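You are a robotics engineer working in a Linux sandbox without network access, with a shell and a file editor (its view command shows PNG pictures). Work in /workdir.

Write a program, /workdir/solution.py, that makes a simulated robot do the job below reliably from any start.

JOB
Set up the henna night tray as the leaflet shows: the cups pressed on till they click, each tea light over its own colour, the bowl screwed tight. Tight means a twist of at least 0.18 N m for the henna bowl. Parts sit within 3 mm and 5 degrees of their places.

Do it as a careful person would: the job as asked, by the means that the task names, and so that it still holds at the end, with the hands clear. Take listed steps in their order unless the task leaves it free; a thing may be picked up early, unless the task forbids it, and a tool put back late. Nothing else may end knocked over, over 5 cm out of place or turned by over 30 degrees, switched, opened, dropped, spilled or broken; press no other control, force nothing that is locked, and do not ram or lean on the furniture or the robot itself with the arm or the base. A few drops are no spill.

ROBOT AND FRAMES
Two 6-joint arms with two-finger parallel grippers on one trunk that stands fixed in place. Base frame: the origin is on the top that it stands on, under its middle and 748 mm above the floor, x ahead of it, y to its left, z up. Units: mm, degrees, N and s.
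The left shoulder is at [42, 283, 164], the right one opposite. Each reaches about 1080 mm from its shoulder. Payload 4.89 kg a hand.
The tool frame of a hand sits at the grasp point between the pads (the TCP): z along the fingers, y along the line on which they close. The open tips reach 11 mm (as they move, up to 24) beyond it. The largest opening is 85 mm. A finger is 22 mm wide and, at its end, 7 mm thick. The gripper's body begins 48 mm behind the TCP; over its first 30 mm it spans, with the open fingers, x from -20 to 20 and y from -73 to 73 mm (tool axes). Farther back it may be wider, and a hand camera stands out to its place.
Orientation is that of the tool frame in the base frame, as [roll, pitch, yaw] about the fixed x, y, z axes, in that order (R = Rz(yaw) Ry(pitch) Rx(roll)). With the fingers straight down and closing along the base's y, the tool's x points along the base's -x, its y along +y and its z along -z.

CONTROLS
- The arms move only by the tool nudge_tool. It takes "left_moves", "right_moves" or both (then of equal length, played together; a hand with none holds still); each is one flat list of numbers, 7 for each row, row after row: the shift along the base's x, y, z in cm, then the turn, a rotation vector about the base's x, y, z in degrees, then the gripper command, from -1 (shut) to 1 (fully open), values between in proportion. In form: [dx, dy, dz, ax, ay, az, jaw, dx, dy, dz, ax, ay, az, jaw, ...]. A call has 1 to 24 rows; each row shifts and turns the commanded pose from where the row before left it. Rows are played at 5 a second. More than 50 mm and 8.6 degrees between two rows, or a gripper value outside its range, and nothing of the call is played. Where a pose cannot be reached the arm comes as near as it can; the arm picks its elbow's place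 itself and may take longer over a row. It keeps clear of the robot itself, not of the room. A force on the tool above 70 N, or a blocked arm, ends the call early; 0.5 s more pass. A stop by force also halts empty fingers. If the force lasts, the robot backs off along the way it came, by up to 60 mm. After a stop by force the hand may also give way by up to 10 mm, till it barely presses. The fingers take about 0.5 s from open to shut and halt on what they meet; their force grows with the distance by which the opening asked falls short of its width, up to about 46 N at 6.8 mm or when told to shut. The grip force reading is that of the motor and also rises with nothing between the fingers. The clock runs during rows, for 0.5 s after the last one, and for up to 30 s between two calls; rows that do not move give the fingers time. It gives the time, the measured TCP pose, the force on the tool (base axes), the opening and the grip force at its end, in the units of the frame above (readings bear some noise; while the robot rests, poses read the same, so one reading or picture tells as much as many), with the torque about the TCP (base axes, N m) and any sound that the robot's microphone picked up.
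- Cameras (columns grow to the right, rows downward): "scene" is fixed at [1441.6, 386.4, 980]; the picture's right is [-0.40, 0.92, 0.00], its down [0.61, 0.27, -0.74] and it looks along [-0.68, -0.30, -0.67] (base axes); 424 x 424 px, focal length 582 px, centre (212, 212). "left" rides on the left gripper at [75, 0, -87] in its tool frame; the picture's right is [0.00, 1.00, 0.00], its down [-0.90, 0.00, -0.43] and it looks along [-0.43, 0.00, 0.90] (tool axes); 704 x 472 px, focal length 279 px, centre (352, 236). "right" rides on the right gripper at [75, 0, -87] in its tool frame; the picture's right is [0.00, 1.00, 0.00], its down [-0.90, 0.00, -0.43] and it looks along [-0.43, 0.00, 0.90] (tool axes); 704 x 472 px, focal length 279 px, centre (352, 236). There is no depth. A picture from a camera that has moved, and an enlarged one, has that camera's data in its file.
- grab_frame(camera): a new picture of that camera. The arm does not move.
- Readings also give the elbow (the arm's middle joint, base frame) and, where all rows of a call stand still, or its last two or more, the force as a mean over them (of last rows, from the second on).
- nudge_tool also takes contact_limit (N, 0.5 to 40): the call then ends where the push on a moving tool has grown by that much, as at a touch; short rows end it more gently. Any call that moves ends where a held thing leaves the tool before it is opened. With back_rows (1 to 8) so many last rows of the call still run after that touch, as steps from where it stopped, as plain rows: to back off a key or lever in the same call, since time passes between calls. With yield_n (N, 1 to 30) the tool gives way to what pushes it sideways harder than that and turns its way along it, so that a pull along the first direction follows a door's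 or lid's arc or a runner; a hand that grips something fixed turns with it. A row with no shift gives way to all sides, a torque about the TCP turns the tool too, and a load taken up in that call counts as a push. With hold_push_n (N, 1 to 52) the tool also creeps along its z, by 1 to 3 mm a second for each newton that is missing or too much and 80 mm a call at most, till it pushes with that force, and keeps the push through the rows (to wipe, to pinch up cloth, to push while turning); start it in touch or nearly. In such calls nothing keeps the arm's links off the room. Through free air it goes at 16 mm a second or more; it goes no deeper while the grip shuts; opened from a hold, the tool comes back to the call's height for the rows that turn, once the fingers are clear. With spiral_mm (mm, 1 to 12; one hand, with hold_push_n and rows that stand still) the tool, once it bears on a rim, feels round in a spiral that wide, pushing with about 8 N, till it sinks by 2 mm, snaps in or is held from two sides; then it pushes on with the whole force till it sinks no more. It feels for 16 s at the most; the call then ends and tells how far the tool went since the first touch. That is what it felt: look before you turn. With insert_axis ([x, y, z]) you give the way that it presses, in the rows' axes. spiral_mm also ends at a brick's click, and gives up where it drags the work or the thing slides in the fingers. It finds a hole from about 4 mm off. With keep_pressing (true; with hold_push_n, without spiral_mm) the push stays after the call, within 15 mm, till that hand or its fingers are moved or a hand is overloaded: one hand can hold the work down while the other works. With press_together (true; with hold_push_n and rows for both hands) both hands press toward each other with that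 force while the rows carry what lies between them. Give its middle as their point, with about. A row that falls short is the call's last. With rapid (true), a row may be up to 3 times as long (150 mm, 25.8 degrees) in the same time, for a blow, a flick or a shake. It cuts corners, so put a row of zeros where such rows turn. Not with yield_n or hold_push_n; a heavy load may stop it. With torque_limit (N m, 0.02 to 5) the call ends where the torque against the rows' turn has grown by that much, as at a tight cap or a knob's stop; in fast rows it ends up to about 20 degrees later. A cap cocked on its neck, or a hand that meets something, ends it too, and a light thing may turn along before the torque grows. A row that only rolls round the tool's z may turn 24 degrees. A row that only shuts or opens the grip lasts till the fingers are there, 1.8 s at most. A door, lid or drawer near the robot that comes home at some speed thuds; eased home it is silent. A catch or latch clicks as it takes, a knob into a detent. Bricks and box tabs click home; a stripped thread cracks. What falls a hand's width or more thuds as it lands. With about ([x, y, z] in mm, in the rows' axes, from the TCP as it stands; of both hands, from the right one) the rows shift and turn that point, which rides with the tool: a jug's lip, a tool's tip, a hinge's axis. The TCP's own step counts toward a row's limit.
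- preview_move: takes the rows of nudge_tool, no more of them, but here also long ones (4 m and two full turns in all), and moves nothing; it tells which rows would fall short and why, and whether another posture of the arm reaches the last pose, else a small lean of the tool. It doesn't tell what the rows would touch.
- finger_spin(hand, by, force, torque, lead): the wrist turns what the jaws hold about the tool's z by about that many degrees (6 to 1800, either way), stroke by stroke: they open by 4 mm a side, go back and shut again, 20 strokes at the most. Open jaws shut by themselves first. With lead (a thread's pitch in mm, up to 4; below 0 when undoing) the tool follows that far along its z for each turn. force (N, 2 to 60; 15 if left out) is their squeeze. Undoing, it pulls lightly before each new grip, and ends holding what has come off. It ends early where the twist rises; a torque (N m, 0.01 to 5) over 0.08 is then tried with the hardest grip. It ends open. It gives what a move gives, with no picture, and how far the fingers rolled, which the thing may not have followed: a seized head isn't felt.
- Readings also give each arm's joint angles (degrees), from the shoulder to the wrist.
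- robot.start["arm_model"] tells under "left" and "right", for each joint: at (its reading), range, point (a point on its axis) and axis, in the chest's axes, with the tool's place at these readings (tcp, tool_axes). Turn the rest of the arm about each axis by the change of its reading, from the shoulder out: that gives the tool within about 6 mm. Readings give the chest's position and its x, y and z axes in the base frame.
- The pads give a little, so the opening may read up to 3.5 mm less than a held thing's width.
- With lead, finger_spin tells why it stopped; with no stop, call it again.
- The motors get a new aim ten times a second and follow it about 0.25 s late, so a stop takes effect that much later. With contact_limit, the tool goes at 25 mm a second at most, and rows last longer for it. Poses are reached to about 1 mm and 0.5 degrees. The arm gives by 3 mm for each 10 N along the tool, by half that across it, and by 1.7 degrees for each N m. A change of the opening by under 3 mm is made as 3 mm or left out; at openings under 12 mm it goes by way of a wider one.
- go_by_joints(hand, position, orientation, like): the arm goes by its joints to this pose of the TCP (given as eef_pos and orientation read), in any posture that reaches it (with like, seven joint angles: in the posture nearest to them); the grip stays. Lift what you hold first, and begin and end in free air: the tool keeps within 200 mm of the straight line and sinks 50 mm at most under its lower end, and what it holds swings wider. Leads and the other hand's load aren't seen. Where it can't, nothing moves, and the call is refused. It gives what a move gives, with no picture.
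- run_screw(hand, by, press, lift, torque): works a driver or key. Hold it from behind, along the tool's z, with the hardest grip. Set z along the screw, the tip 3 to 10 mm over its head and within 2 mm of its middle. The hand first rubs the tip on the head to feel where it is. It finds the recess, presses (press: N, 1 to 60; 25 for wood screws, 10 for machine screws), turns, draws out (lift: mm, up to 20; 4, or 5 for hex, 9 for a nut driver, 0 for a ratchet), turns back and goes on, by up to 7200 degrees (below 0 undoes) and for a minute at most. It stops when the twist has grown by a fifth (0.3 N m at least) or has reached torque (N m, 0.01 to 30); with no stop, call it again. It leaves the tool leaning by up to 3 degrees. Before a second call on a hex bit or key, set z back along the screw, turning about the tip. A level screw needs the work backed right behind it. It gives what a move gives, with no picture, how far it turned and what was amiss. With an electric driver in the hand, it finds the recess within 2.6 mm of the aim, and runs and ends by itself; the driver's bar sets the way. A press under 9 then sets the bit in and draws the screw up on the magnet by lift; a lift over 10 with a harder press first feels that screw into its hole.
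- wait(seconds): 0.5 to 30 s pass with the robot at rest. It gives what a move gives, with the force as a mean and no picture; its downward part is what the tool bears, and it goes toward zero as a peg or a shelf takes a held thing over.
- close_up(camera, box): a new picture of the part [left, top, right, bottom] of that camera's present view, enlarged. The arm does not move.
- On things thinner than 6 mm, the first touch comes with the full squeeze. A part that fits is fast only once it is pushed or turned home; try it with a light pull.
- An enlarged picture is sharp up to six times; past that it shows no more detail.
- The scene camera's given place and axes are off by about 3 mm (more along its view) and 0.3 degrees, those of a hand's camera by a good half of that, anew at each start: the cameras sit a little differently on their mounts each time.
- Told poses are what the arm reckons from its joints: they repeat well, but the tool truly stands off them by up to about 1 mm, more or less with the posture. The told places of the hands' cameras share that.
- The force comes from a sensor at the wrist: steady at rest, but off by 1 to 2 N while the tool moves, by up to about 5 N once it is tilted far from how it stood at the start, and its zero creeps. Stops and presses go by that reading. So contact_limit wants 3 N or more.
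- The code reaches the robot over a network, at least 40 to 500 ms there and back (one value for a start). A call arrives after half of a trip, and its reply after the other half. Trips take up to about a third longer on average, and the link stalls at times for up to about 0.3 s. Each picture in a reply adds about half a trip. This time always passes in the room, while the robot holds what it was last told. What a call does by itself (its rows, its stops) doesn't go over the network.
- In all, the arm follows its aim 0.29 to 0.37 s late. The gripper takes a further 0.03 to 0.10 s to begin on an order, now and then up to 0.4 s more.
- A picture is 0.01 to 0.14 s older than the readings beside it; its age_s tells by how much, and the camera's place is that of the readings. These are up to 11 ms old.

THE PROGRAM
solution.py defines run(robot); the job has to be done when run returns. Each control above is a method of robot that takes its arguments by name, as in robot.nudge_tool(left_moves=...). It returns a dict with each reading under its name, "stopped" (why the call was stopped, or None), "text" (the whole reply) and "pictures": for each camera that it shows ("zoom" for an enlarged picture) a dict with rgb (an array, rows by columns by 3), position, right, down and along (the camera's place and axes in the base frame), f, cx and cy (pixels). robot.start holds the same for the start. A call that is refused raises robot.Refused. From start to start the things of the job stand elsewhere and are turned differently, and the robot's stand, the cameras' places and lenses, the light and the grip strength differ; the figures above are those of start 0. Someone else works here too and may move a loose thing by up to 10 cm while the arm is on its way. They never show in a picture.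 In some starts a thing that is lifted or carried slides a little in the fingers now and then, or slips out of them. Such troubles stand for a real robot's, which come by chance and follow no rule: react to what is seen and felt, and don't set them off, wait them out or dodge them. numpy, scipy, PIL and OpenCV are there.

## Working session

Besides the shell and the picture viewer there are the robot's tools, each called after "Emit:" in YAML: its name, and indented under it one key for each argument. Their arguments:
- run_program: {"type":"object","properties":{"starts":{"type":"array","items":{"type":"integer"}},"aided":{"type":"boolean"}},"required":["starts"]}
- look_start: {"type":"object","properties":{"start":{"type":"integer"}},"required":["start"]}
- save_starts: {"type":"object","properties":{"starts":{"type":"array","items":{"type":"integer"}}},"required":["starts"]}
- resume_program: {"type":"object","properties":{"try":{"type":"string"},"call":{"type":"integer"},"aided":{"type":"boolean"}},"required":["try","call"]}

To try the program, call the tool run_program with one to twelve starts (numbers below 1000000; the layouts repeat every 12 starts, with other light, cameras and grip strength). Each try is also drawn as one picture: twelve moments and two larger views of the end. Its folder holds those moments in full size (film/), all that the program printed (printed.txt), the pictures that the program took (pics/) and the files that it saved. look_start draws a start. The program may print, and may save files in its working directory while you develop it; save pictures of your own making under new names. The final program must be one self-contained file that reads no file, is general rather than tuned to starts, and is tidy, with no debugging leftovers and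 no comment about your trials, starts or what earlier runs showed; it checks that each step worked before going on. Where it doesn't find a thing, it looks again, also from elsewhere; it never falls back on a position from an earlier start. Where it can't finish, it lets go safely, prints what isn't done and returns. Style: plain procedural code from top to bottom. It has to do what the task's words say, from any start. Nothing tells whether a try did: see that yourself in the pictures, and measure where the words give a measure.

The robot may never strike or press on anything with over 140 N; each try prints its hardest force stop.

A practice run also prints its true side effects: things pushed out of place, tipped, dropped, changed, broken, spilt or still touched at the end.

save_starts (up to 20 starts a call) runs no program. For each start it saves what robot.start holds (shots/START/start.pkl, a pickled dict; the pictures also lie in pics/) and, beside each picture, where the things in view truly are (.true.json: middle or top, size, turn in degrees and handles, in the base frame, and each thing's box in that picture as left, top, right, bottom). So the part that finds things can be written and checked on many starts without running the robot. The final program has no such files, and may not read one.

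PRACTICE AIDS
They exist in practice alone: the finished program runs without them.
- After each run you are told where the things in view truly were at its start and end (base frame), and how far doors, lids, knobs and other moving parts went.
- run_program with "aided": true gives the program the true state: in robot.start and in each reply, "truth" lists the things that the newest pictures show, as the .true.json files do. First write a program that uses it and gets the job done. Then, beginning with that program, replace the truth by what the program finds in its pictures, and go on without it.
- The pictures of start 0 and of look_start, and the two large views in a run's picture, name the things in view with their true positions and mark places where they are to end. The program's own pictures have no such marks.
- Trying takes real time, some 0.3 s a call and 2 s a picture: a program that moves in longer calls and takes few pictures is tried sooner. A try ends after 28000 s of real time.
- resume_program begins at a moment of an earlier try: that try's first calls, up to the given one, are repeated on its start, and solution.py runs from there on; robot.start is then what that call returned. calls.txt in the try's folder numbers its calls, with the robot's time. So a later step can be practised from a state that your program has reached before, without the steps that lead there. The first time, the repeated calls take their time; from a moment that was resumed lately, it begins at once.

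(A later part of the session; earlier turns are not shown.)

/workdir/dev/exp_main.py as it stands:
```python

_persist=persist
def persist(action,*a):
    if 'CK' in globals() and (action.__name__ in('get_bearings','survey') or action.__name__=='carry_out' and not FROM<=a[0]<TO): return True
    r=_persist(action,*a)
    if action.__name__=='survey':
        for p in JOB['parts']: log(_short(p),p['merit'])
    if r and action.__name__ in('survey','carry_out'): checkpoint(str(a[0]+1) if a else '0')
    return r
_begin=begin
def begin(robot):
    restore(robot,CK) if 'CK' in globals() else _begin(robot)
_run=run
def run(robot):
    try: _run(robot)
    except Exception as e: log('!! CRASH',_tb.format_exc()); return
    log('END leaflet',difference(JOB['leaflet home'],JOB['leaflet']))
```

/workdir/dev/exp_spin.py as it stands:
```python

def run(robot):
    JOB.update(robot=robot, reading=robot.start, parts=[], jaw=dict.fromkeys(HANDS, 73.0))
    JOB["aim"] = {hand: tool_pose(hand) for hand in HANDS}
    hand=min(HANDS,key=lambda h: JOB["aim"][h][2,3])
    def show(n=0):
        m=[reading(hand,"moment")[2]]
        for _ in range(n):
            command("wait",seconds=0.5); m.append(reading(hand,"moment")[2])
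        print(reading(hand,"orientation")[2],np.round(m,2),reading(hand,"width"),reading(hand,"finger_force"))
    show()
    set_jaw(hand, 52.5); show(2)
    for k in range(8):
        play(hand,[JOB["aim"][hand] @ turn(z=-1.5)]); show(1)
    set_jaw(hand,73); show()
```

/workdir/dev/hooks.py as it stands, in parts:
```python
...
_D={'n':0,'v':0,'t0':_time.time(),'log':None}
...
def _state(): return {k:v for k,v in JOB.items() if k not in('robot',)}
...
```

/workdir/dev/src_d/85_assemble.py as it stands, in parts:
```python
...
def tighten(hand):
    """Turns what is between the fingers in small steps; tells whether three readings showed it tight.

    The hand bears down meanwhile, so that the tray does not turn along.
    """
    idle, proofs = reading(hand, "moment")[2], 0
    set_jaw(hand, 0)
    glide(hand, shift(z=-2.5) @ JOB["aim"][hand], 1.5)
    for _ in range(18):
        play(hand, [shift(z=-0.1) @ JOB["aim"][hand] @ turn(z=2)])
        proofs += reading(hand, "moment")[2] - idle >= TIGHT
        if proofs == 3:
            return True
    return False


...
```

Emit:
resume_program:
  try: "051_start218"
  call: 283

```text
start 218: the program ran to its end; ended at 719 s after 20 calls; force stops 0; side effects: none; picture: runs/052_start218/film.png
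truly, at the start (base frame, mm): henna tray middle [362.0, -28.0, 39.0], turned 139.0 degrees; turned pillar middle [103.0, 259.0, 31.0], turned -47.0 degrees; cone carrier middle [222.0, 206.0, 9.0], turned 170.0 degrees; domed lid middle [571.0, -87.0, 19.0], turned -96.0 degrees; bridal henna cone middle [157.0, 66.0, 60.0], turned 140.0 degrees; tea light middle [589.0, -202.0, 8.0], turned 140.0 degrees; bridal henna cone middle [118.0, 98.0, 60.0], turned 140.0 degrees; tea light middle [744.0, -190.0, 8.0], turned 38.0 degrees; bridal henna cone middle [80.0, 130.0, 60.0], turned 140.0 degrees; tea light middle [673.0, -72.0, 8.0], turned -33.0 degrees; bridal henna cone middle [42.0, 162.0, 60.0], turned 140.0 degrees; tea light middle [529.0, -153.0, 8.0], turned 140.0 degrees; henna bowl middle [173.0, 319.0, 20.0], turned 50.0 degrees; candle cup middle [617.0, -351.0, 12.0], turned 127.0 degrees; candle cup middle [539.0, -262.0, 12.0], turned 50.0 degrees; candle cup middle [479.0, -213.0, 12.0], turned 50.0 degrees
truly, at the end (base frame, mm): henna tray middle [361.0, -29.0, 39.0], turned 139.0 degrees; turned pillar middle [360.0, -29.0, 28.0], turned -78.0 degrees; cone carrier middle [361.0, -30.0, 68.0], turned 139.0 degrees; domed lid middle [571.0, -88.0, 19.0], turned -96.0 degrees; bridal henna cone middle [157.0, 66.0, 60.0], turned 140.0 degrees; tea light middle [263.0, -36.0, 21.0], turned -95.0 degrees; bridal henna cone middle [118.0, 98.0, 60.0], turned 140.0 degrees; tea light middle [367.0, -127.0, 21.0], turned 87.0 degrees; bridal henna cone middle [80.0, 130.0, 60.0], turned 140.0 degrees; tea light middle [458.0, -23.0, 21.0], turned 61.0 degrees; bridal henna cone middle [42.0, 162.0, 60.0], turned 140.0 degrees; tea light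 middle [354.0, 69.0, 21.0], turned 69.0 degrees; henna bowl middle [361.0, -29.0, 97.0], turned -11.0 degrees; candle cup middle [367.0, -127.0, 9.0], turned 56.0 degrees; candle cup middle [354.0, 69.0, 9.0], turned 100.0 degrees; candle cup middle [458.0, -22.0, 9.0], turned 53.0 degrees
-149.6 [-0.01] 72.9 0.1
-149.6 [0.   0.   0.01] 52.8 0.1
-148.0 [0. 0.] 52.8 0.0
-146.5 [0. 0.] 52.8 0.0
-145.1 [0. 0.] 52.8 0.0
-143.5 [0. 0.] 52.8 0.1
-142.3 [0. 0.] 52.8 0.0
-140.6 [-0.01  0.  ] 52.8 0.2
-139.1 [ 0.   -0.01] 52.8 0.1
-137.6 [0. 0.] 52.8 0.1
-137.6 [0.] 72.9 0.2
```

```bash
cd /workdir; cat runs/052_start218/printed.txt; ./mk; cmp solution.py dev/final_d.py
```

```text
-149.6 [-0.01] 72.9 0.1
-149.6 [0.   0.   0.01] 52.8 0.1
-148.0 [0. 0.] 52.8 0.0
-146.5 [0. 0.] 52.8 0.0
-145.1 [0. 0.] 52.8 0.0
-143.5 [0. 0.] 52.8 0.1
-142.3 [0. 0.] 52.8 0.0
-140.6 [-0.01  0.  ] 52.8 0.2
-139.1 [ 0.   -0.01] 52.8 0.1
-137.6 [0. 0.] 52.8 0.1
-137.6 [0.] 72.9 0.2
2122 solution.py
```

```bash
cd /workdir; sed -n 272,286p runs/051_start218/calls.txt; ./mk dev/exp_spin.py
```

```text
272 641.0 s nudge_tool
273 679.4 s finger_spin
274 680.7 s nudge_tool
275 682.8 s nudge_tool
276 683.1 s close_up
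277 685.2 s nudge_tool
278 686.5 s nudge_tool
279 687.8 s nudge_tool
280 688.9 s nudge_tool
281 690.0 s nudge_tool
282 691.8 s nudge_tool
283 693.5 s nudge_tool
284 696.4 s nudge_tool
285 696.8 s close_up
286 700.0 s nudge_tool
2137 solution.py
```

Emit:
resume_program:
  try: "051_start218"
  call: 282

```text
start 218: the program ran to its end; ended at 716 s after 20 calls; force stops 0; side effects: none; picture: runs/053_start218/film.png
truly, at the start (base frame, mm): henna tray middle [362.0, -28.0, 39.0], turned 139.0 degrees; turned pillar middle [103.0, 259.0, 31.0], turned -47.0 degrees; cone carrier middle [222.0, 206.0, 9.0], turned 170.0 degrees; domed lid middle [571.0, -87.0, 19.0], turned -96.0 degrees; bridal henna cone middle [157.0, 66.0, 60.0], turned 140.0 degrees; tea light middle [589.0, -202.0, 8.0], turned 140.0 degrees; bridal henna cone middle [118.0, 98.0, 60.0], turned 140.0 degrees; tea light middle [744.0, -190.0, 8.0], turned 38.0 degrees; bridal henna cone middle [80.0, 130.0, 60.0], turned 140.0 degrees; tea light middle [673.0, -72.0, 8.0], turned -33.0 degrees; bridal henna cone middle [42.0, 162.0, 60.0], turned 140.0 degrees; tea light middle [529.0, -153.0, 8.0], turned 140.0 degrees; henna bowl middle [173.0, 319.0, 20.0], turned 50.0 degrees; candle cup middle [617.0, -351.0, 12.0], turned 127.0 degrees; candle cup middle [539.0, -262.0, 12.0], turned 50.0 degrees; candle cup middle [479.0, -213.0, 12.0], turned 50.0 degrees
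truly, at the end (base frame, mm): henna tray middle [361.0, -29.0, 39.0], turned 139.0 degrees; turned pillar middle [360.0, -30.0, 28.0], turned -78.0 degrees; cone carrier middle [361.0, -30.0, 68.0], turned 139.0 degrees; domed lid middle [571.0, -88.0, 19.0], turned -96.0 degrees; bridal henna cone middle [157.0, 66.0, 60.0], turned 140.0 degrees; tea light middle [263.0, -36.0, 21.0], turned -95.0 degrees; bridal henna cone middle [118.0, 98.0, 60.0], turned 140.0 degrees; tea light middle [367.0, -127.0, 21.0], turned 87.0 degrees; bridal henna cone middle [80.0, 130.0, 60.0], turned 140.0 degrees; tea light middle [458.0, -23.0, 21.0], turned 61.0 degrees; bridal henna cone middle [42.0, 162.0, 60.0], turned 140.0 degrees; tea light middle [354.0, 69.0, 21.0], turned 69.0 degrees; henna bowl middle [361.0, -29.0, 97.0], turned -10.0 degrees; candle cup middle [367.0, -127.0, 9.0], turned 56.0 degrees; candle cup middle [354.0, 69.0, 9.0], turned 100.0 degrees; candle cup middle [458.0, -22.0, 9.0], turned 53.0 degrees
-148.9 [-0.01] 72.9 0.0
-148.9 [-0.1  -0.04  0.11] 54.9 19.7
-148.5 [-0.19 -0.21] 54.9 20.4
-147.1 [-0.29 -0.24] 54.9 19.9
-145.4 [-0.27 -0.21] 54.9 20.2
-144.0 [-0.27 -0.2 ] 54.9 20.0
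-142.5 [-0.21 -0.18] 54.9 19.2
-140.9 [-0.2  -0.15] 54.9 19.7
-139.4 [-0.14 -0.08] 54.3 18.6
-137.8 [-0.11 -0.1 ] 54.3 18.2
-137.8 [-0.01] 73.5 0.0
```

```bash
cd /workdir; cat runs/053_start218/printed.txt; ./mk; cmp solution.py dev/final_d.py
```

```text
-148.9 [-0.01] 72.9 0.0
-148.9 [-0.1  -0.04  0.11] 54.9 19.7
-148.5 [-0.19 -0.21] 54.9 20.4
-147.1 [-0.29 -0.24] 54.9 19.9
-145.4 [-0.27 -0.21] 54.9 20.2
-144.0 [-0.27 -0.2 ] 54.9 20.0
-142.5 [-0.21 -0.18] 54.9 19.2
-140.9 [-0.2  -0.15] 54.9 19.7
-139.4 [-0.14 -0.08] 54.3 18.6
-137.8 [-0.11 -0.1 ] 54.3 18.2
-137.8 [-0.01] 73.5 0.0
2122 solution.py
```

```bash
cd /workdir; sed -i 's/whether three readings showed/whether four readings showed/; s/if proofs == 3:/if proofs == 4:/' src/85_assemble.py; cat > dev/exp_path.py <<'EOF'

_find_path=find_path
def find_path(room,hand,start,goal,width,load=None):
    r=_find_path(room,hand,start,goal,width,load)
    if r is None: _pk.dump((_state(),(room,hand,start,goal,width,load)),open('nopath_%d.pk'%_D['n'],'wb'))
    return r
EOF
./mk dev/hooks.py dev/exp_main.py dev/exp_path.py; df -h /workdir | tail -1
```

```text
2217 solution.py
/dev/vda        252G   13G   69G  16% /
```

Emit:
run_program:
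  starts: [228,229,230,231,232,233,234,235,236,237,238,239]

```text
start 228: the program ran to its end; ended at 864 s after 349 calls; force stops 0; side effects: none; picture: runs/054_start228/film.png
truly, at the start (base frame, mm): henna tray middle [359.0, 49.0, 39.0], turned 47.0 degrees; turned pillar middle [639.0, 291.0, 31.0], turned 47.0 degrees; cone carrier middle [612.0, 160.0, 9.0], turned 77.0 degrees; domed lid middle [350.0, -217.0, 19.0], turned -151.0 degrees; bridal henna cone middle [475.0, 232.0, 60.0], turned 47.0 degrees; tea light middle [209.0, -171.0, 8.0], turned 137.0 degrees; bridal henna cone middle [509.0, 269.0, 60.0], turned 47.0 degrees; tea light middle [226.0, -322.0, 8.0], turned 89.0 degrees; bridal henna cone middle [543.0, 305.0, 60.0], turned 47.0 degrees; tea light middle [307.0, -274.0, 8.0], turned 46.0 degrees; bridal henna cone middle [577.0, 342.0, 60.0], turned 47.0 degrees; tea light middle [298.0, -151.0, 8.0], turned -13.0 degrees; henna bowl middle [784.0, 204.0, 20.0], turned -88.0 degrees; candle cup middle [55.0, -197.0, 12.0], turned 24.0 degrees; candle cup middle [131.0, -129.0, 12.0], turned -46.0 degrees; candle cup middle [168.0, -52.0, 12.0], turned -82.0 degrees
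truly, at the end (base frame, mm): henna tray middle [357.0, 47.0, 39.0], turned 56.0 degrees; turned pillar middle [357.0, 47.0, 28.0], turned 65.0 degrees; cone carrier middle [357.0, 48.0, 68.0], turned 56.0 degrees; domed lid middle [357.0, 47.0, 130.0], turned -125.0 degrees; bridal henna cone middle [387.0, 91.0, 57.0], turned -107.0 degrees; tea light middle [337.0, 144.0, 21.0], turned 133.0 degrees; bridal henna cone middle [315.0, 77.0, 57.0], turned 104.0 degrees; tea light middle [454.0, 67.0, 21.0], turned 41.0 degrees; bridal henna cone middle [328.0, 4.0, 57.0], turned 88.0 degrees; tea light middle [377.0, -50.0, 21.0], turned 162.0 degrees; bridal henna cone middle [399.0, 19.0, 57.0], turned 148.0 degrees; tea light middle [260.0, 28.0, 21.0], turned -62.0 degrees; henna bowl middle [357.0, 47.0, 97.0], turned -88.0 degrees; candle cup middle [453.0, 67.0, 9.0], turned -25.0 degrees; candle cup middle [261.0, 28.0, 9.0], turned -80.0 degrees; candle cup middle [338.0, 143.0, 9.0], turned 20.0 degrees
Setback: the fingers met something on their way to the light.
Setback: the light is no longer where it was.

start 229: the program crashed; ended at 129 s after 45 calls; force stops 0; side effects: none; picture: runs/054_start229/film.png
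truly, at the start (base frame, mm): henna tray middle [463.0, 58.0, 44.0], turned 89.0 degrees; turned pillar middle [493.0, 428.0, 37.0], turned 88.0 degrees; cone carrier middle [558.0, 310.0, 15.0], turned 118.0 degrees; domed lid middle [586.0, -155.0, 25.0], turned 89.0 degrees; bridal henna cone middle [407.0, 277.0, 66.0], turned 88.0 degrees; tea light middle [458.0, -232.0, 14.0], turned 89.0 degrees; bridal henna cone middle [409.0, 327.0, 66.0], turned 88.0 degrees; tea light middle [547.0, -346.0, 14.0], turned -152.0 degrees; bridal henna cone middle [411.0, 377.0, 66.0], turned 88.0 degrees; tea light middle [602.0, -237.0, 14.0], turned 154.0 degrees; bridal henna cone middle [413.0, 427.0, 66.0], turned 88.0 degrees; tea light middle [514.0, -175.0, 14.0], turned 174.0 degrees; henna bowl middle [603.0, 496.0, 20.0], turned 175.0 degrees; candle cup middle [379.0, -333.0, 18.0], turned -1.0 degrees; candle cup middle [365.0, -221.0, 18.0], turned 107.0 degrees; candle cup middle [283.0, -160.0, 10.0], turned 65.0 degrees
truly, at the end (base frame, mm): henna tray middle [463.0, 58.0, 44.0], turned 89.0 degrees; turned pillar middle [493.0, 428.0, 37.0], turned 88.0 degrees; cone carrier middle [558.0, 310.0, 15.0], turned 118.0 degrees; domed lid middle [586.0, -155.0, 25.0], turned 89.0 degrees; bridal henna cone middle [407.0, 277.0, 66.0], turned 88.0 degrees; tea light middle [458.0, -232.0, 14.0], turned 89.0 degrees; bridal henna cone middle [409.0, 327.0, 66.0], turned 88.0 degrees; tea light middle [547.0, -346.0, 14.0], turned -152.0 degrees; bridal henna cone middle [411.0, 377.0, 66.0], turned 88.0 degrees; tea light middle [602.0, -237.0, 14.0], turned 154.0 degrees; bridal henna cone middle [413.0, 427.0, 66.0], turned 88.0 degrees; tea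 light middle [514.0, -175.0, 14.0], turned 174.0 degrees; henna bowl middle [603.0, 496.0, 20.0], turned 175.0 degrees; candle cup middle [379.0, -333.0, 18.0], turned -1.0 degrees; candle cup middle [365.0, -221.0, 18.0], turned 107.0 degrees; candle cup middle [283.0, -160.0, 10.0], turned 65.0 degrees
Setback: no clear way for the left hand.
Setback: no clear way for the left hand.
Setback: no clear way for the left hand.
Setback: no clear way for the left hand.
Setback: no clear way for the left hand.
Setback: no clear way for the left hand.
Setback: no clear way for the left hand.
Setback: no clear way for the left hand.
Setback: no clear way for the left hand.
Not done: all steps, as the things could not be found.
Traceback (most recent call last):
  File "solution.py", line 2211, in run
    log('END leaflet',difference(JOB['leaflet home'],JOB['leaflet']))
                                 ~~~^^^^^^^^^^^^^^^^
KeyError: 'leaflet home'

start 230: the program ran to its end; ended at 936 s after 372 calls; force stops 0; side effects: none; picture: runs/054_start230/film.png
truly, at the start (base frame, mm): henna tray middle [362.0, -28.0, 39.0], turned 139.0 degrees; turned pillar middle [103.0, 259.0, 31.0], turned -47.0 degrees; cone carrier middle [222.0, 206.0, 9.0], turned 170.0 degrees; domed lid middle [571.0, -87.0, 19.0], turned -96.0 degrees; bridal henna cone middle [157.0, 66.0, 60.0], turned 140.0 degrees; tea light middle [589.0, -202.0, 8.0], turned 140.0 degrees; bridal henna cone middle [118.0, 98.0, 60.0], turned 140.0 degrees; tea light middle [744.0, -190.0, 8.0], turned 38.0 degrees; bridal henna cone middle [80.0, 130.0, 60.0], turned 140.0 degrees; tea light middle [673.0, -72.0, 8.0], turned -33.0 degrees; bridal henna cone middle [42.0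, 162.0, 60.0], turned 140.0 degrees; tea light middle [529.0, -153.0, 8.0], turned 140.0 degrees; henna bowl middle [173.0, 319.0, 20.0], turned 50.0 degrees; candle cup middle [617.0, -351.0, 12.0], turned 127.0 degrees; candle cup middle [539.0, -262.0, 12.0], turned 50.0 degrees; candle cup middle [479.0, -213.0, 12.0], turned 50.0 degrees
truly, at the end (base frame, mm): henna tray middle [361.0, -29.0, 39.0], turned 149.0 degrees; turned pillar middle [360.0, -29.0, 28.0], turned -71.0 degrees; cone carrier middle [360.0, -29.0, 68.0], turned 149.0 degrees; domed lid middle [361.0, -29.0, 130.0], turned -82.0 degrees; bridal henna cone middle [406.0, -55.0, 57.0], turned 154.0 degrees; tea light middle [265.0, -53.0, 21.0], turned -86.0 degrees; bridal henna cone middle [388.0, 16.0, 57.0], turned -132.0 degrees; tea light middle [384.0, -125.0, 21.0], turned 96.0 degrees; bridal henna cone middle [317.0, -3.0, 57.0], turned 139.0 degrees; tea light middle [457.0, -6.0, 21.0], turned 71.0 degrees; bridal henna cone middle [335.0, -73.0, 57.0], turned -176.0 degrees; tea light middle [337.0, 66.0, 21.0], turned 79.0 degrees; henna bowl middle [361.0, -29.0, 97.0], turned -27.0 degrees; candle cup middle [384.0, -125.0, 9.0], turned 66.0 degrees; candle cup middle [337.0, 66.0, 9.0], turned 109.0 degrees; candle cup middle [456.0, -6.0, 9.0], turned 64.0 degrees

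start 231: the simulator could not run this start; take another

start 232: the program ran to its end; ended at 891 s after 403 calls; force stops 0; side effects: none; picture: runs/054_start232/film.png
truly, at the start (base frame, mm): henna tray middle [358.0, 28.0, 38.0], turned 47.0 degrees; turned pillar middle [612.0, 297.0, 30.0], turned 47.0 degrees; cone carrier middle [586.0, 165.0, 8.0], turned 77.0 degrees; domed lid middle [308.0, -208.0, 18.0], turned 49.0 degrees; bridal henna cone middle [448.0, 237.0, 59.0], turned 47.0 degrees; tea light middle [161.0, -183.0, 7.0], turned 49.0 degrees; bridal henna cone middle [482.0, 274.0, 59.0], turned 47.0 degrees; tea light middle [209.0, -346.0, 7.0], turned -115.0 degrees; bridal henna cone middle [516.0, 311.0, 59.0], turned 47.0 degrees; tea light middle [238.0, -250.0, 7.0], turned 49.0 degrees; bridal henna cone middle [550.0, 348.0, 59.0], turned 47.0 degrees; tea light middle [212.0, -125.0, 7.0], turned 49.0 degrees; henna bowl middle [763.0, 250.0, 14.0], turned -178.0 degrees; candle cup middle [30.0, -179.0, 11.0], turned -166.0 degrees; candle cup middle [115.0, -140.0, 11.0], turned 66.0 degrees; candle cup middle [137.0, -45.0, 11.0], turned 63.0 degrees
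truly, at the end (base frame, mm): henna tray middle [357.0, 17.0, 38.0], turned 46.0 degrees; turned pillar middle [357.0, 17.0, 27.0], turned 19.0 degrees; cone carrier middle [357.0, 17.0, 67.0], turned 46.0 degrees; domed lid middle [357.0, 16.0, 129.0], turned 65.0 degrees; bridal henna cone middle [320.0, 54.0, 56.0], turned -56.0 degrees; tea light middle [355.0, 115.0, 20.0], turned 170.0 degrees; bridal henna cone middle [393.0, 52.0, 56.0], turned -117.0 degrees; tea light middle [455.0, 18.0, 20.0], turned -84.0 degrees; bridal henna cone middle [320.0, -21.0, 56.0], turned 63.0 degrees; tea light middle [358.0, -82.0, 20.0], turned -160.0 degrees; bridal henna cone middle [395.0, -19.0, 56.0], turned 93.0 degrees; tea light middle [259.0, 15.0, 20.0], turned -10.0 degrees; henna bowl middle [357.0, 17.0, 96.0], turned -161.0 degrees; candle cup middle [455.0, 18.0, 8.0], turned 135.0 degrees; candle cup middle [259.0, 15.0, 8.0], turned 22.0 degrees; candle cup middle [355.0, 115.0, 8.0], turned 49.0 degrees
Setback: the pillar is no longer where it was.
Setback: the cone is no longer where it was.

start 233: the simulator could not run this start; take another

start 234: the program ran to its end; ended at 848 s after 378 calls; force stops 0; side effects: none; picture: runs/054_start234/film.png
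truly, at the start (base frame, mm): henna tray middle [502.0, 59.0, 38.0], turned 97.0 degrees; turned pillar middle [468.0, 419.0, 30.0], turned 94.0 degrees; cone carrier middle [608.0, 304.0, 8.0], turned 178.0 degrees; domed lid middle [638.0, -137.0, 18.0], turned -145.0 degrees; bridal henna cone middle [399.0, 259.0, 59.0], turned 94.0 degrees; tea light middle [531.0, -235.0, 7.0], turned -20.0 degrees; bridal henna cone middle [395.0, 309.0, 59.0], turned 94.0 degrees; tea light middle [464.0, -237.0, 7.0], turned -59.0 degrees; bridal henna cone middle [392.0, 359.0, 59.0], turned 94.0 degrees; tea light middle [606.0, -234.0, 7.0], turned 94.0 degrees; bridal henna cone middle [389.0, 408.0, 59.0], turned 94.0 degrees; tea light middle [520.0, -168.0, 7.0], turned -49.0 degrees; henna bowl middle [311.0, 420.0, 14.0], turned 35.0 degrees; candle cup middle [431.0, -323.0, 11.0], turned 4.0 degrees; candle cup middle [392.0, -251.0, 11.0], turned -180.0 degrees; candle cup middle [366.0, -174.0, 8.0], turned -25.0 degrees
truly, at the end (base frame, mm): henna tray middle [500.0, 57.0, 38.0], turned 100.0 degrees; turned pillar middle [501.0, 57.0, 27.0], turned 63.0 degrees; cone carrier middle [500.0, 57.0, 67.0], turned -170.0 degrees; domed lid middle [500.0, 57.0, 129.0], turned -120.0 degrees; bridal henna cone middle [509.0, 7.0, 56.0], turned -106.0 degrees; tea light middle [420.0, 113.0, 20.0], turned 20.0 degrees; bridal henna cone middle [553.0, 65.0, 56.0], turned -167.0 degrees; tea light middle [443.0, -23.0, 20.0], turned -110.0 degrees; bridal henna cone middle [490.0, 107.0, 56.0], turned -91.0 degrees; tea light middle [580.0, 0.0, 20.0], turned -151.0 degrees; bridal henna cone middle [438.0, 25.0, 3.0], turned 113.0 degrees; tea light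 middle [557.0, 138.0, 20.0], turned 36.0 degrees; henna bowl middle [500.0, 57.0, 96.0], turned -86.0 degrees; candle cup middle [420.0, 114.0, 8.0], turned 59.0 degrees; candle cup middle [557.0, 137.0, 8.0], turned -80.0 degrees; candle cup middle [580.0, 1.0, 8.0], turned 19.0 degrees
Setback: the light is no longer where it was.
Setback: the bowl lies otherwise than its grasp was planned for.

start 235: the program ran to its end; ended at 733 s after 348 calls; force stops 0; side effects: none; picture: runs/054_start235/film.png
truly, at the start (base frame, mm): henna tray middle [341.0, 43.0, 37.0], turned 48.0 degrees; turned pillar middle [603.0, 307.0, 30.0], turned 48.0 degrees; cone carrier middle [631.0, 148.0, 8.0], turned 159.0 degrees; domed lid middle [302.0, -182.0, 18.0], turned -114.0 degrees; bridal henna cone middle [440.0, 244.0, 59.0], turned 48.0 degrees; tea light middle [173.0, -229.0, 7.0], turned 150.0 degrees; bridal henna cone middle [474.0, 281.0, 59.0], turned 48.0 degrees; tea light middle [186.0, -362.0, 7.0], turned -58.0 degrees; bridal henna cone middle [507.0, 319.0, 59.0], turned 48.0 degrees; tea light middle [264.0, -257.0, 7.0], turned -160.0 degrees; bridal henna cone middle [540.0, 356.0, 59.0], turned 48.0 degrees; tea light middle [229.0, -146.0, 7.0], turned 23.0 degrees; henna bowl middle [697.0, 266.0, 19.0], turned 55.0 degrees; candle cup middle [49.0, -189.0, 11.0], turned -42.0 degrees; candle cup middle [68.0, -103.0, 11.0], turned 128.0 degrees; candle cup middle [124.0, -20.0, 7.0], turned -149.0 degrees
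truly, at the end (base frame, mm): henna tray middle [342.0, 42.0, 37.0], turned 48.0 degrees; turned pillar middle [342.0, 43.0, 26.0], turned 10.0 degrees; cone carrier middle [342.0, 42.0, 66.0], turned 139.0 degrees; domed lid middle [342.0, 41.0, 128.0], turned -95.0 degrees; bridal henna cone middle [377.0, 81.0, 56.0], turned -98.0 degrees; tea light middle [347.0, -56.0, 20.0], turned -101.0 degrees; bridal henna cone middle [303.0, 77.0, 56.0], turned 112.0 degrees; tea light middle [439.0, 48.0, 20.0], turned 6.0 degrees; bridal henna cone middle [306.0, 2.0, 56.0], turned 52.0 degrees; tea light middle [335.0, 140.0, 20.0], turned -37.0 degrees; bridal henna cone middle [382.0, 7.0, 56.0], turned 81.0 degrees; tea light middle [244.0, 37.0, 20.0], turned -33.0 degrees; henna bowl middle [342.0, 42.0, 95.0], turned -12.0 degrees; candle cup middle [348.0, -56.0, 8.0], turned 81.0 degrees; candle cup middle [244.0, 36.0, 8.0], turned 56.0 degrees; candle cup middle [336.0, 140.0, 8.0], turned -163.0 degrees

start 236: the simulator could not run this start; take another

start 237: the simulator could not run this start; take another

start 238: the program ran to its end; ended at 860 s after 373 calls; force stops 0; side effects: none; picture: runs/054_start238/film.png
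truly, at the start (base frame, mm): henna tray middle [531.0, -22.0, 42.0], turned 86.0 degrees; turned pillar middle [544.0, 341.0, 34.0], turned 86.0 degrees; cone carrier middle [605.0, 221.0, 12.0], turned 116.0 degrees; domed lid middle [604.0, -216.0, 22.0], turned 78.0 degrees; bridal henna cone middle [452.0, 192.0, 63.0], turned 86.0 degrees; tea light middle [504.0, -306.0, 11.0], turned -128.0 degrees; bridal henna cone middle [456.0, 242.0, 63.0], turned 86.0 degrees; tea light middle [597.0, -413.0, 11.0], turned 26.0 degrees; bridal henna cone middle [460.0, 292.0, 63.0], turned 86.0 degrees; tea light middle [627.0, -333.0, 11.0], turned -57.0 degrees; bridal henna cone middle [464.0, 342.0, 63.0], turned 86.0 degrees; tea light middle [522.0, -224.0, 11.0], turned 29.0 degrees; henna bowl middle [714.0, 388.0, 18.0], turned -43.0 degrees; candle cup middle [402.0, -388.0, 15.0], turned -4.0 degrees; candle cup middle [408.0, -311.0, 15.0], turned -4.0 degrees; candle cup middle [354.0, -233.0, 11.0], turned -163.0 degrees
truly, at the end (base frame, mm): henna tray middle [530.0, -21.0, 42.0], turned 86.0 degrees; turned pillar middle [530.0, -21.0, 31.0], turned 49.0 degrees; cone carrier middle [530.0, -21.0, 71.0], turned 86.0 degrees; domed lid middle [531.0, -21.0, 133.0], turned 104.0 degrees; bridal henna cone middle [534.0, 32.0, 60.0], turned 67.0 degrees; tea light middle [466.0, 53.0, 25.0], turned -162.0 degrees; bridal henna cone middle [478.0, -16.0, 60.0], turned 156.0 degrees; tea light middle [604.0, 43.0, 25.0], turned 127.0 degrees; bridal henna cone middle [527.0, -73.0, 60.0], turned 97.0 degrees; tea light middle [594.0, -95.0, 25.0], turned 59.0 degrees; bridal henna cone middle [599.0, -7.0, 8.0], turned 82.0 degrees; tea light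 middle [456.0, -85.0, 25.0], turned -35.0 degrees; henna bowl middle [530.0, -21.0, 100.0], turned -147.0 degrees; candle cup middle [604.0, 44.0, 13.0], turned 102.0 degrees; candle cup middle [456.0, -85.0, 13.0], turned 82.0 degrees; candle cup middle [466.0, 53.0, 13.0], turned -120.0 degrees
Setback: the left hand did not arrive (stopped in row 17 (left hand): the held thing left the tool; the commanded pose is now the measured one).
Setback: the fingers met something on their way to the cone.

start 239: the program ran to its end; ended at 909 s after 373 calls; force stops 0; side effects: none; picture: runs/054_start239/film.png
truly, at the start (base frame, mm): henna tray middle [352.0, -62.0, 42.0], turned 134.0 degrees; turned pillar middle [74.0, 191.0, 34.0], turned 138.0 degrees; cone carrier middle [206.0, 167.0, 12.0], turned 168.0 degrees; domed lid middle [589.0, -89.0, 22.0], turned -129.0 degrees; bridal henna cone middle [136.0, 28.0, 63.0], turned 138.0 degrees; tea light middle [575.0, -254.0, 11.0], turned -14.0 degrees; bridal henna cone middle [99.0, 62.0, 63.0], turned 138.0 degrees; tea light middle [735.0, -223.0, 11.0], turned 46.0 degrees; bridal henna cone middle [61.0, 95.0, 63.0], turned 138.0 degrees; tea light middle [637.0, -155.0, 11.0], turned -112.0 degrees; bridal henna cone middle [24.0, 128.0, 63.0], turned 138.0 degrees; tea light middle [491.0, -185.0, 11.0], turned -40.0 degrees; henna bowl middle [160.0, 281.0, 23.0], turned 48.0 degrees; candle cup middle [575.0, -390.0, 15.0], turned 25.0 degrees; candle cup middle [500.0, -320.0, 15.0], turned 123.0 degrees; candle cup middle [408.0, -294.0, 12.0], turned 7.0 degrees
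truly, at the end (base frame, mm): henna tray middle [350.0, -64.0, 42.0], turned 133.0 degrees; turned pillar middle [350.0, -64.0, 31.0], turned 96.0 degrees; cone carrier middle [351.0, -64.0, 71.0], turned 133.0 degrees; domed lid middle [351.0, -64.0, 133.0], turned -117.0 degrees; bridal henna cone middle [384.0, -102.0, 60.0], turned 141.0 degrees; tea light middle [252.0, -60.0, 24.0], turned 118.0 degrees; bridal henna cone middle [388.0, -28.0, 60.0], turned -119.0 degrees; tea light middle [347.0, -162.0, 24.0], turned 89.0 degrees; bridal henna cone middle [315.0, -25.0, 60.0], turned 121.0 degrees; tea light middle [448.0, -67.0, 24.0], turned 135.0 degrees; bridal henna cone middle [314.0, -99.0, 60.0], turned -178.0 degrees; tea light middle [354.0, 34.0, 24.0], turned -57.0 degrees; henna bowl middle [350.0, -64.0, 100.0], turned -9.0 degrees; candle cup middle [347.0, -162.0, 12.0], turned 103.0 degrees; candle cup middle [354.0, 34.0, 12.0], turned 61.0 degrees; candle cup middle [448.0, -67.0, 12.0], turned 158.0 degrees
```

```bash
cd /workdir; ./mk; for s in 234 238; do echo == $s; tail -26 runs/054_start$s/log.txt | cut -c1-230; done
```

```text
2122 solution.py
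== 234
[362 v98 818s r1067]    . nudge_ r 10 {'contact_limit': 5.0} [390.7, 404.5, 117.0] [180.0, -12.3, 119.8] F [0.2, 0.2, 0.5] Mz 0.01 w 41.2 0.0 
[363 v99 818s r1067] = measure (<cone green loose [388.5, 408.9, -0.5] t0.2/-43 y-0.0>, right, 103) -> 1.58 borne 0.85 
[364 v99 820s r1068]    . nudge_ r 1 {'contact_limit': 5.0} [391.1, 405.4, 118.1] [180.0, -12.3, 119.8] F [0.3, 0.1, 0.4] Mz -0.01 w 41.2 0.1 
[365 v100 820s r1069] = measure (<cone green loose [389.0, 408.5, -1.0] t0.1/-19 y-0.0>, right, 103) -> 0.64 borne 0.84 
[366 v100 821s r1070]    . nudge_ r 1  [391.1, 405.4, 118.3] [180.0, -12.3, 119.8] F [0.3, 0.3, 0.2] Mz 0.0 w 22.5 17.4 
[367 v100 824s r1072]    . nudge_ r 7  [391.3, 405.6, 189.7] [180.0, -12.3, 119.8] F [0.4, 0.6, -1.6] Mz 0.02 w 22.5 17.0 
[367 v100 824s r1072] > line_up (<cone green held [389.0, 408.5, -1.0] t0.1/-19 y-0.0>, [-0.0, -52.0, 0.0] t0.0/0 y-90.0)
[368 v100 829s r1077]    . nudge_ r 21  [453.5, 48.6, 197.6] [179.9, -12.3, -170.2] F [0.6, 0.5, -0.1] Mz -0.01 w 22.5 16.8 
[369 v101 829s r1077] = measure_tray (v101) -> None borne 0.93 [500.5, 56.9, -3.7] t0.0/123 y-80.1
[369 v101 829s r1078] = measure_grip (<cone green held [389.0, 408.5, -1.0] t0.1/-19 y-0.0>, v101) -> None borne 0.76 [-42.8, -0.3, 109.9] t155.2/0 y117.5
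[370 v101 831s r1080]    . nudge_ r 3  [456.9, 49.1, 195.1] [179.9, -24.8, -170.1] F [0.2, 0.3, 0.0] Mz -0.02 w 22.5 16.3 
[371 v102 831s r1081] = measure_tray (v102) -> None borne 0.90 [500.6, 56.8, -3.6] t0.0/122 y-80.1
[371 v102 831s r1081] = measure_grip (<cone green held [389.0, 408.5, -1.0] t0.1/-19 y-0.0>, v102) -> None borne 0.84 [-42.8, -0.2, 110.0] t155.2/0 y117.5
[372 v102 833s r1082]    . nudge_ r 2  [456.8, 49.0, 185.4] [179.9, -24.8, -170.1] F [0.9, -0.2, 0.9] Mz -0.03 w 22.5 17.0 
[373 v102 838s r1091]    . nudge_ r 18 {'contact_limit': 5} [456.2, 48.7, 117.1] [-179.9, -24.6, -170.1] F [-1.1, -0.2, 1.3] Mz 0.01 w 22.5 17.1 
[374 v102 840s r1095]    . nudge_ r 6 {'contact_limit': 5} [456.0, 48.9, 110.1] [-179.8, -24.7, -170.1] F [-0.3, -1.2, 3.4] Mz 0.01 w 22.5 18.1 
[374 v102 840s r1095] LOWER [-0.81 -0.09 -4.12]
[374 v102 840s r1095] > let_go (right, set)
[375 v102 841s r1097]    . nudge_ r 1  [456.1, 48.8, 108.9] [-179.8, -24.7, -170.1] F [1.3, -0.6, 0.9] Mz -0.04 w 41.2 0.6 
[376 v102 843s r1100]    . nudge_ r 4  [456.5, 49.2, 149.3] [-179.9, -24.6, -170.1] F [1.2, 0.4, 0.0] Mz -0.01 w 41.2 0.0 
[377 v103 843s r1100] = measure_tray (v103) -> None borne 0.88 [500.3, 56.7, -3.2] t0.0/122 y-80.1
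[377 v103 843s r1100] SEAT True cone [-0.05  0.67  2.96] 1.49 0.54
[377 v103 843s r1100] CHECKPOINT 16 call 377
[377 v103 843s r1100] > put_leaflet_back ()
[378 v103 848s r1103]    . nudge_ r 19  [169.2, -242.0, 709.0] [179.9, -0.1, -161.6] F [-0.3, 0.3, 0.2] Mz -0.02 w 41.2 0.1 
[378 v103 848s r1103] END leaflet [-5.75  4.33  1.45  0.24 -0.89  0.37]
== 238
[352 v97 816s r1179]    . nudge_ l 3  [595.4, -21.8, 185.0] [-179.7, -44.5, -166.3] F [0.2, 1.0, -0.6] Mz 0.08 w 22.3 18.1 
[353 v97 817s r1182]    . nudge_ l 24 {'contact_limit': 5} [595.1, -21.6, 184.3] [-179.7, -44.6, -166.2] F [0.7, 1.3, 0.6] Mz 0.11 w 22.3 18.3 ['stopped in row 4 (left hand): TOUCH']
[354 v97 828s r1204]    . nudge_ l 3 {'hold_push_n': 8, 'spiral_mm': 2.5, 'insert_axis': [0, 0, -1]} [597.7, -19.2, 107.0] [179.5, -42.2, -166.2] F [1.1, 1.3, 1.1] Mz 0.11 w 22.3 18.6 ['the left tool went since the first touch: [2
[355 v97 829s r1207]    . nudge_ l 3  [597.5, -19.3, 109.2] [179.5, -42.3, -166.2] F [0.4, 1.0, -0.6] Mz 0.08 w 22.3 17.7 
[356 v97 830s r1208]    . nudge_ l 4 {'contact_limit': 5} [597.5, -19.3, 114.0] [179.5, -42.3, -166.2] F [0.1, 0.6, -0.7] Mz 0.04 w 22.3 18.0 
[356 v97 830s r1208] LOWER [-5.87 -3.44 -4.94]
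[356 v97 830s r1208] > let_go (left, set)
[357 v97 832s r1210]    . nudge_ l 1  [597.1, -19.1, 113.9] [179.3, -41.8, -165.6] F [0.3, 0.8, 0.2] Mz 0.04 w 41.2 0.3 
[358 v97 833s r1212]    . nudge_ l 4  [597.2, -18.9, 154.0] [179.4, -41.7, -165.6] F [0.7, 1.0, -1.4] Mz 0.06 w 41.2 0.1 
[359 v98 833s r1213] = measure_tray (v98) -> None borne 0.90 [530.0, -21.2, 0.7] t0.0/121 y86.0
[359 v98 833s r1213] SEAT True cone [-1.11 -0.24  3.08] 1.54 0.71
[359 v98 833s r1213] CHECKPOINT 16 call 359
[359 v98 833s r1213] > put_leaflet_back ()
[360 v98 839s r1217]    . nudge_ l 21  [162.7, 239.0, 709.6] [-180.0, 0.0, 159.4] F [0.4, -1.2, -1.3] Mz 0.01 w 41.2 0.0 
[361 v98 842s r1218]    . nudge_ r 12  [123.1, 9.1, 290.2] [-148.5, -17.4, -104.6] F [-0.9, 0.2, -0.9] Mz 0.05 w 45.2 0.0 
[363 v100 842s r1220] = measure_leaflet (right) -> 7.89 borne 0.33 
[364 v100 845s r1221]    . nudge_ r 10 {'contact_limit': 5.0} [144.7, -8.1, 250.1] [-148.6, -16.6, -103.6] F [-0.9, -0.1, -0.4] Mz 0.04 w 45.2 0.1 
[365 v100 847s r1222]    . nudge_ r 1  [144.7, -8.2, 249.8] [-148.7, -16.9, -103.5] F [-0.9, 0.0, -0.7] Mz 0.07 w 2.9 33.1 
[366 v100 848s r1224]    . nudge_ r 4  [144.3, -7.9, 261.4] [-148.9, -16.5, -103.4] F [-0.9, 0.3, -4.0] Mz -0.01 w 2.9 34.1 
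[367 v100 851s r1226]    . nudge_ r 8 {'contact_limit': 6} [133.3, -34.0, 261.1] [-148.7, -17.2, -104.5] F [-0.8, 0.3, -3.7] Mz 0.01 w 3.2 33.8 
[368 v100 853s r1228]    . nudge_ r 8 {'contact_limit': 3} [133.6, -34.3, 250.2] [-148.6, -17.0, -104.5] F [-1.3, 0.3, -2.2] Mz 0.04 w 2.9 33.5 
[369 v100 854s r1229]    . nudge_ r 1  [133.6, -34.5, 249.3] [-148.6, -17.0, -104.5] F [-0.9, 0.2, -0.6] Mz 0.03 w 44.7 0.0 
[370 v100 856s r1230]    . nudge_ r 5  [111.8, -15.8, 290.4] [-148.6, -17.0, -104.5] F [-0.2, -0.2, -1.3] Mz 0.0 w 44.7 0.0 
[372 v102 856s r1231] = measure_leaflet (right) -> 5.54 borne 0.82 
[373 v102 860s r1234]    . nudge_ r 12  [162.5, -237.2, 709.9] [179.9, 0.2, -159.1] F [0.2, 0.9, -0.5] Mz -0.01 w 44.7 0.0 
[373 v102 860s r1234] END leaflet [-1.87 -4.66 -1.31  0.02  0.33 -0.31]
```

```bash
cd /workdir; grep -v "back_off" runs/054_start229/log.txt | cut -c1-200 | head -44; ls runs/054_*/nopath*
```

```text
[1 v0 1s r1]    . nudge_ l 1  [171.7, 611.7, 247.0] [-180.0, 0.1, -179.9] F [0.2, -0.1, 0.4] Mz 0.0 w 85.2 0.1 
[2 v0 4s r2]    . nudge_ r 7  [603.9, -282.3, 530.2] [-180.0, 0.1, 180.0] F [-0.2, -0.5, 0.2] Mz -0.01 w 85.2 0.1 
[5 v3 4s r7] = spot_tray (v1, [450, 0, 0], 600) -> ([468.0, 57.0, 0.0] t0.0/0 y-90.0, 0.72)  
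[5 v3 4s r9] = spot_tray (v2, [450, 0, 0], 600) -> ([471.0, 54.0, 0.0] t0.0/0 y-90.0, 0.28)  
[5 v3 4s r11] = spot_tray (v3, [450, 0, 0], 600) -> ([462.0, 60.0, 0.0] t0.0/0 y-90.0, 0.69)  
[5 v3 4s r13] > calibrate_hand (right)
[5 v3 4s r21] !! calibrate_hand Setback('no clear way for the left hand') 
[6 v3 22s r30]    . nudge_ l 1  [171.4, 611.8, 248.1] [-180.0, 0.1, -179.9] F [0.1, -0.1, -0.2] Mz 0.0 w 85.2 0.1 
[7 v3 24s r31]    . nudge_ r 1  [604.1, -282.3, 529.9] [-180.0, 0.0, 180.0] F [0.2, -0.5, 0.1] Mz -0.01 w 85.2 0.0 
[10 v6 24s r38] = spot_tray (v4, [450, 0, 0], 600) -> ([468.0, 60.0, 0.0] t0.0/0 y-90.0, 0.72) borne 0.70 
[10 v6 24s r41] = spot_tray (v5, [450, 0, 0], 600) -> ([471.0, 51.0, 0.0] t0.0/0 y-90.0, 0.29)  
[10 v6 24s r47] = spot_tray (v6, [450, 0, 0], 600) -> ([462.0, 60.0, 0.0] t0.0/0 y-90.0, 0.69)  
[10 v6 24s r52] > calibrate_hand (right)
[10 v6 24s r52] !! calibrate_hand Setback('no clear way for the left hand') 
[11 v6 36s r58]    . nudge_ l 1  [171.4, 611.8, 248.1] [-180.0, 0.1, -179.9] F [0.2, -0.3, -0.2] Mz 0.0 w 85.2 0.0 
[12 v6 37s r59]    . nudge_ r 1  [604.1, -282.3, 529.9] [-180.0, 0.0, 180.0] F [-0.1, -0.4, 0.3] Mz -0.01 w 85.2 0.0 
[15 v9 37s r63] = spot_tray (v7, [450, 0, 0], 600) -> ([468.0, 60.0, 0.0] t0.0/0 y-90.0, 0.72) borne 0.71 
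[15 v9 37s r66] = spot_tray (v8, [450, 0, 0], 600) -> ([471.0, 51.0, 0.0] t0.0/0 y-90.0, 0.29)  
[15 v9 37s r68] = spot_tray (v9, [450, 0, 0], 600) -> ([462.0, 60.0, 0.0] t0.0/0 y-90.0, 0.69)  
[15 v9 37s r70] > calibrate_hand (right)
[15 v9 37s r70] !! calibrate_hand Setback('no clear way for the left hand') 
[16 v9 49s r75]    . nudge_ l 1  [170.6, 612.2, 248.9] [-180.0, 0.1, -179.9] F [0.4, -0.6, -0.2] Mz -0.02 w 85.2 0.1 
[17 v9 50s r76]    . nudge_ r 1  [604.1, -282.3, 529.9] [-180.0, 0.0, 180.0] F [-0.1, -0.8, 0.4] Mz -0.01 w 85.2 0.0 
[20 v12 50s r83] = spot_tray (v10, [450, 0, 0], 600) -> ([468.0, 60.0, 0.0] t0.0/0 y-90.0, 0.72) borne 0.73 
[20 v12 50s r88] = spot_tray (v11, [450, 0, 0], 600) -> ([471.0, 54.0, 0.0] t0.0/0 y-90.0, 0.29)  
[20 v12 50s r93] = spot_tray (v12, [450, 0, 0], 600) -> ([462.0, 60.0, 0.0] t0.0/0 y-90.0, 0.69)  
[20 v12 50s r99] > calibrate_hand (right)
[20 v12 50s r99] !! calibrate_hand Setback('no clear way for the left hand') 
[21 v12 62s r103]    . nudge_ l 1  [170.6, 612.2, 248.9] [-180.0, 0.1, -179.9] F [0.1, -0.5, 0.3] Mz -0.01 w 85.2 0.2 
[22 v12 64s r104]    . nudge_ r 1  [604.1, -282.3, 529.9] [-180.0, 0.0, 180.0] F [0.4, -0.5, 0.4] Mz -0.02 w 85.2 0.1 
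[25 v15 64s r115] = spot_tray (v13, [450, 0, 0], 600) -> ([468.0, 60.0, 0.0] t0.0/0 y-90.0, 0.72) borne 0.71 
[25 v15 64s r120] = spot_tray (v14, [450, 0, 0], 600) -> ([471.0, 51.0, 0.0] t0.0/0 y-90.0, 0.29)  
[25 v15 64s r127] = spot_tray (v15, [450, 0, 0], 600) -> ([462.0, 60.0, 0.0] t0.0/0 y-90.0, 0.69)  
[25 v15 64s r134] > calibrate_hand (right)
[25 v15 64s r134] !! calibrate_hand Setback('no clear way for the left hand') 
[26 v15 76s r139]    . nudge_ l 1  [169.7, 612.6, 249.0] [-180.0, 0.1, -179.9] F [0.9, -0.3, 0.3] Mz -0.01 w 85.2 0.1 
[27 v15 77s r139]    . nudge_ r 1  [604.1, -282.3, 529.9] [-180.0, 0.0, 180.0] F [0.0, -0.5, 0.4] Mz -0.01 w 85.2 0.0 
[30 v18 77s r151] = spot_tray (v16, [450, 0, 0], 600) -> ([468.0, 60.0, 0.0] t0.0/0 y-90.0, 0.72) borne 0.72 
[30 v18 77s r160] = spot_tray (v17, [450, 0, 0], 600) -> ([471.0, 54.0, 0.0] t0.0/0 y-90.0, 0.29)  
[30 v18 77s r169] = spot_tray (v18, [450, 0, 0], 600) -> ([462.0, 60.0, 0.0] t0.0/0 y-90.0, 0.70)  
[30 v18 77s r177] > calibrate_hand (right)
[30 v18 77s r211] !! calibrate_hand Setback('no clear way for the left hand') 
[31 v18 98s r220]    . nudge_ l 1  [169.7, 612.6, 249.0] [-180.0, 0.1, -179.9] F [0.8, -0.5, 0.2] Mz -0.01 w 85.2 0.1 
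[32 v18 99s r221]    . nudge_ r 1  [604.1, -282.3, 529.9] [-180.0, 0.0, 180.0] F [0.2, -0.3, 0.3] Mz 0.0 w 85.2 0.0 
runs/054_start229/nopath_10.pk
runs/054_start229/nopath_15.pk
runs/054_start229/nopath_20.pk
runs/054_start229/nopath_25.pk
runs/054_start229/nopath_30.pk
runs/054_start229/nopath_35.pk
runs/054_start229/nopath_40.pk
runs/054_start229/nopath_45.pk
runs/054_start229/nopath_5.pk
```

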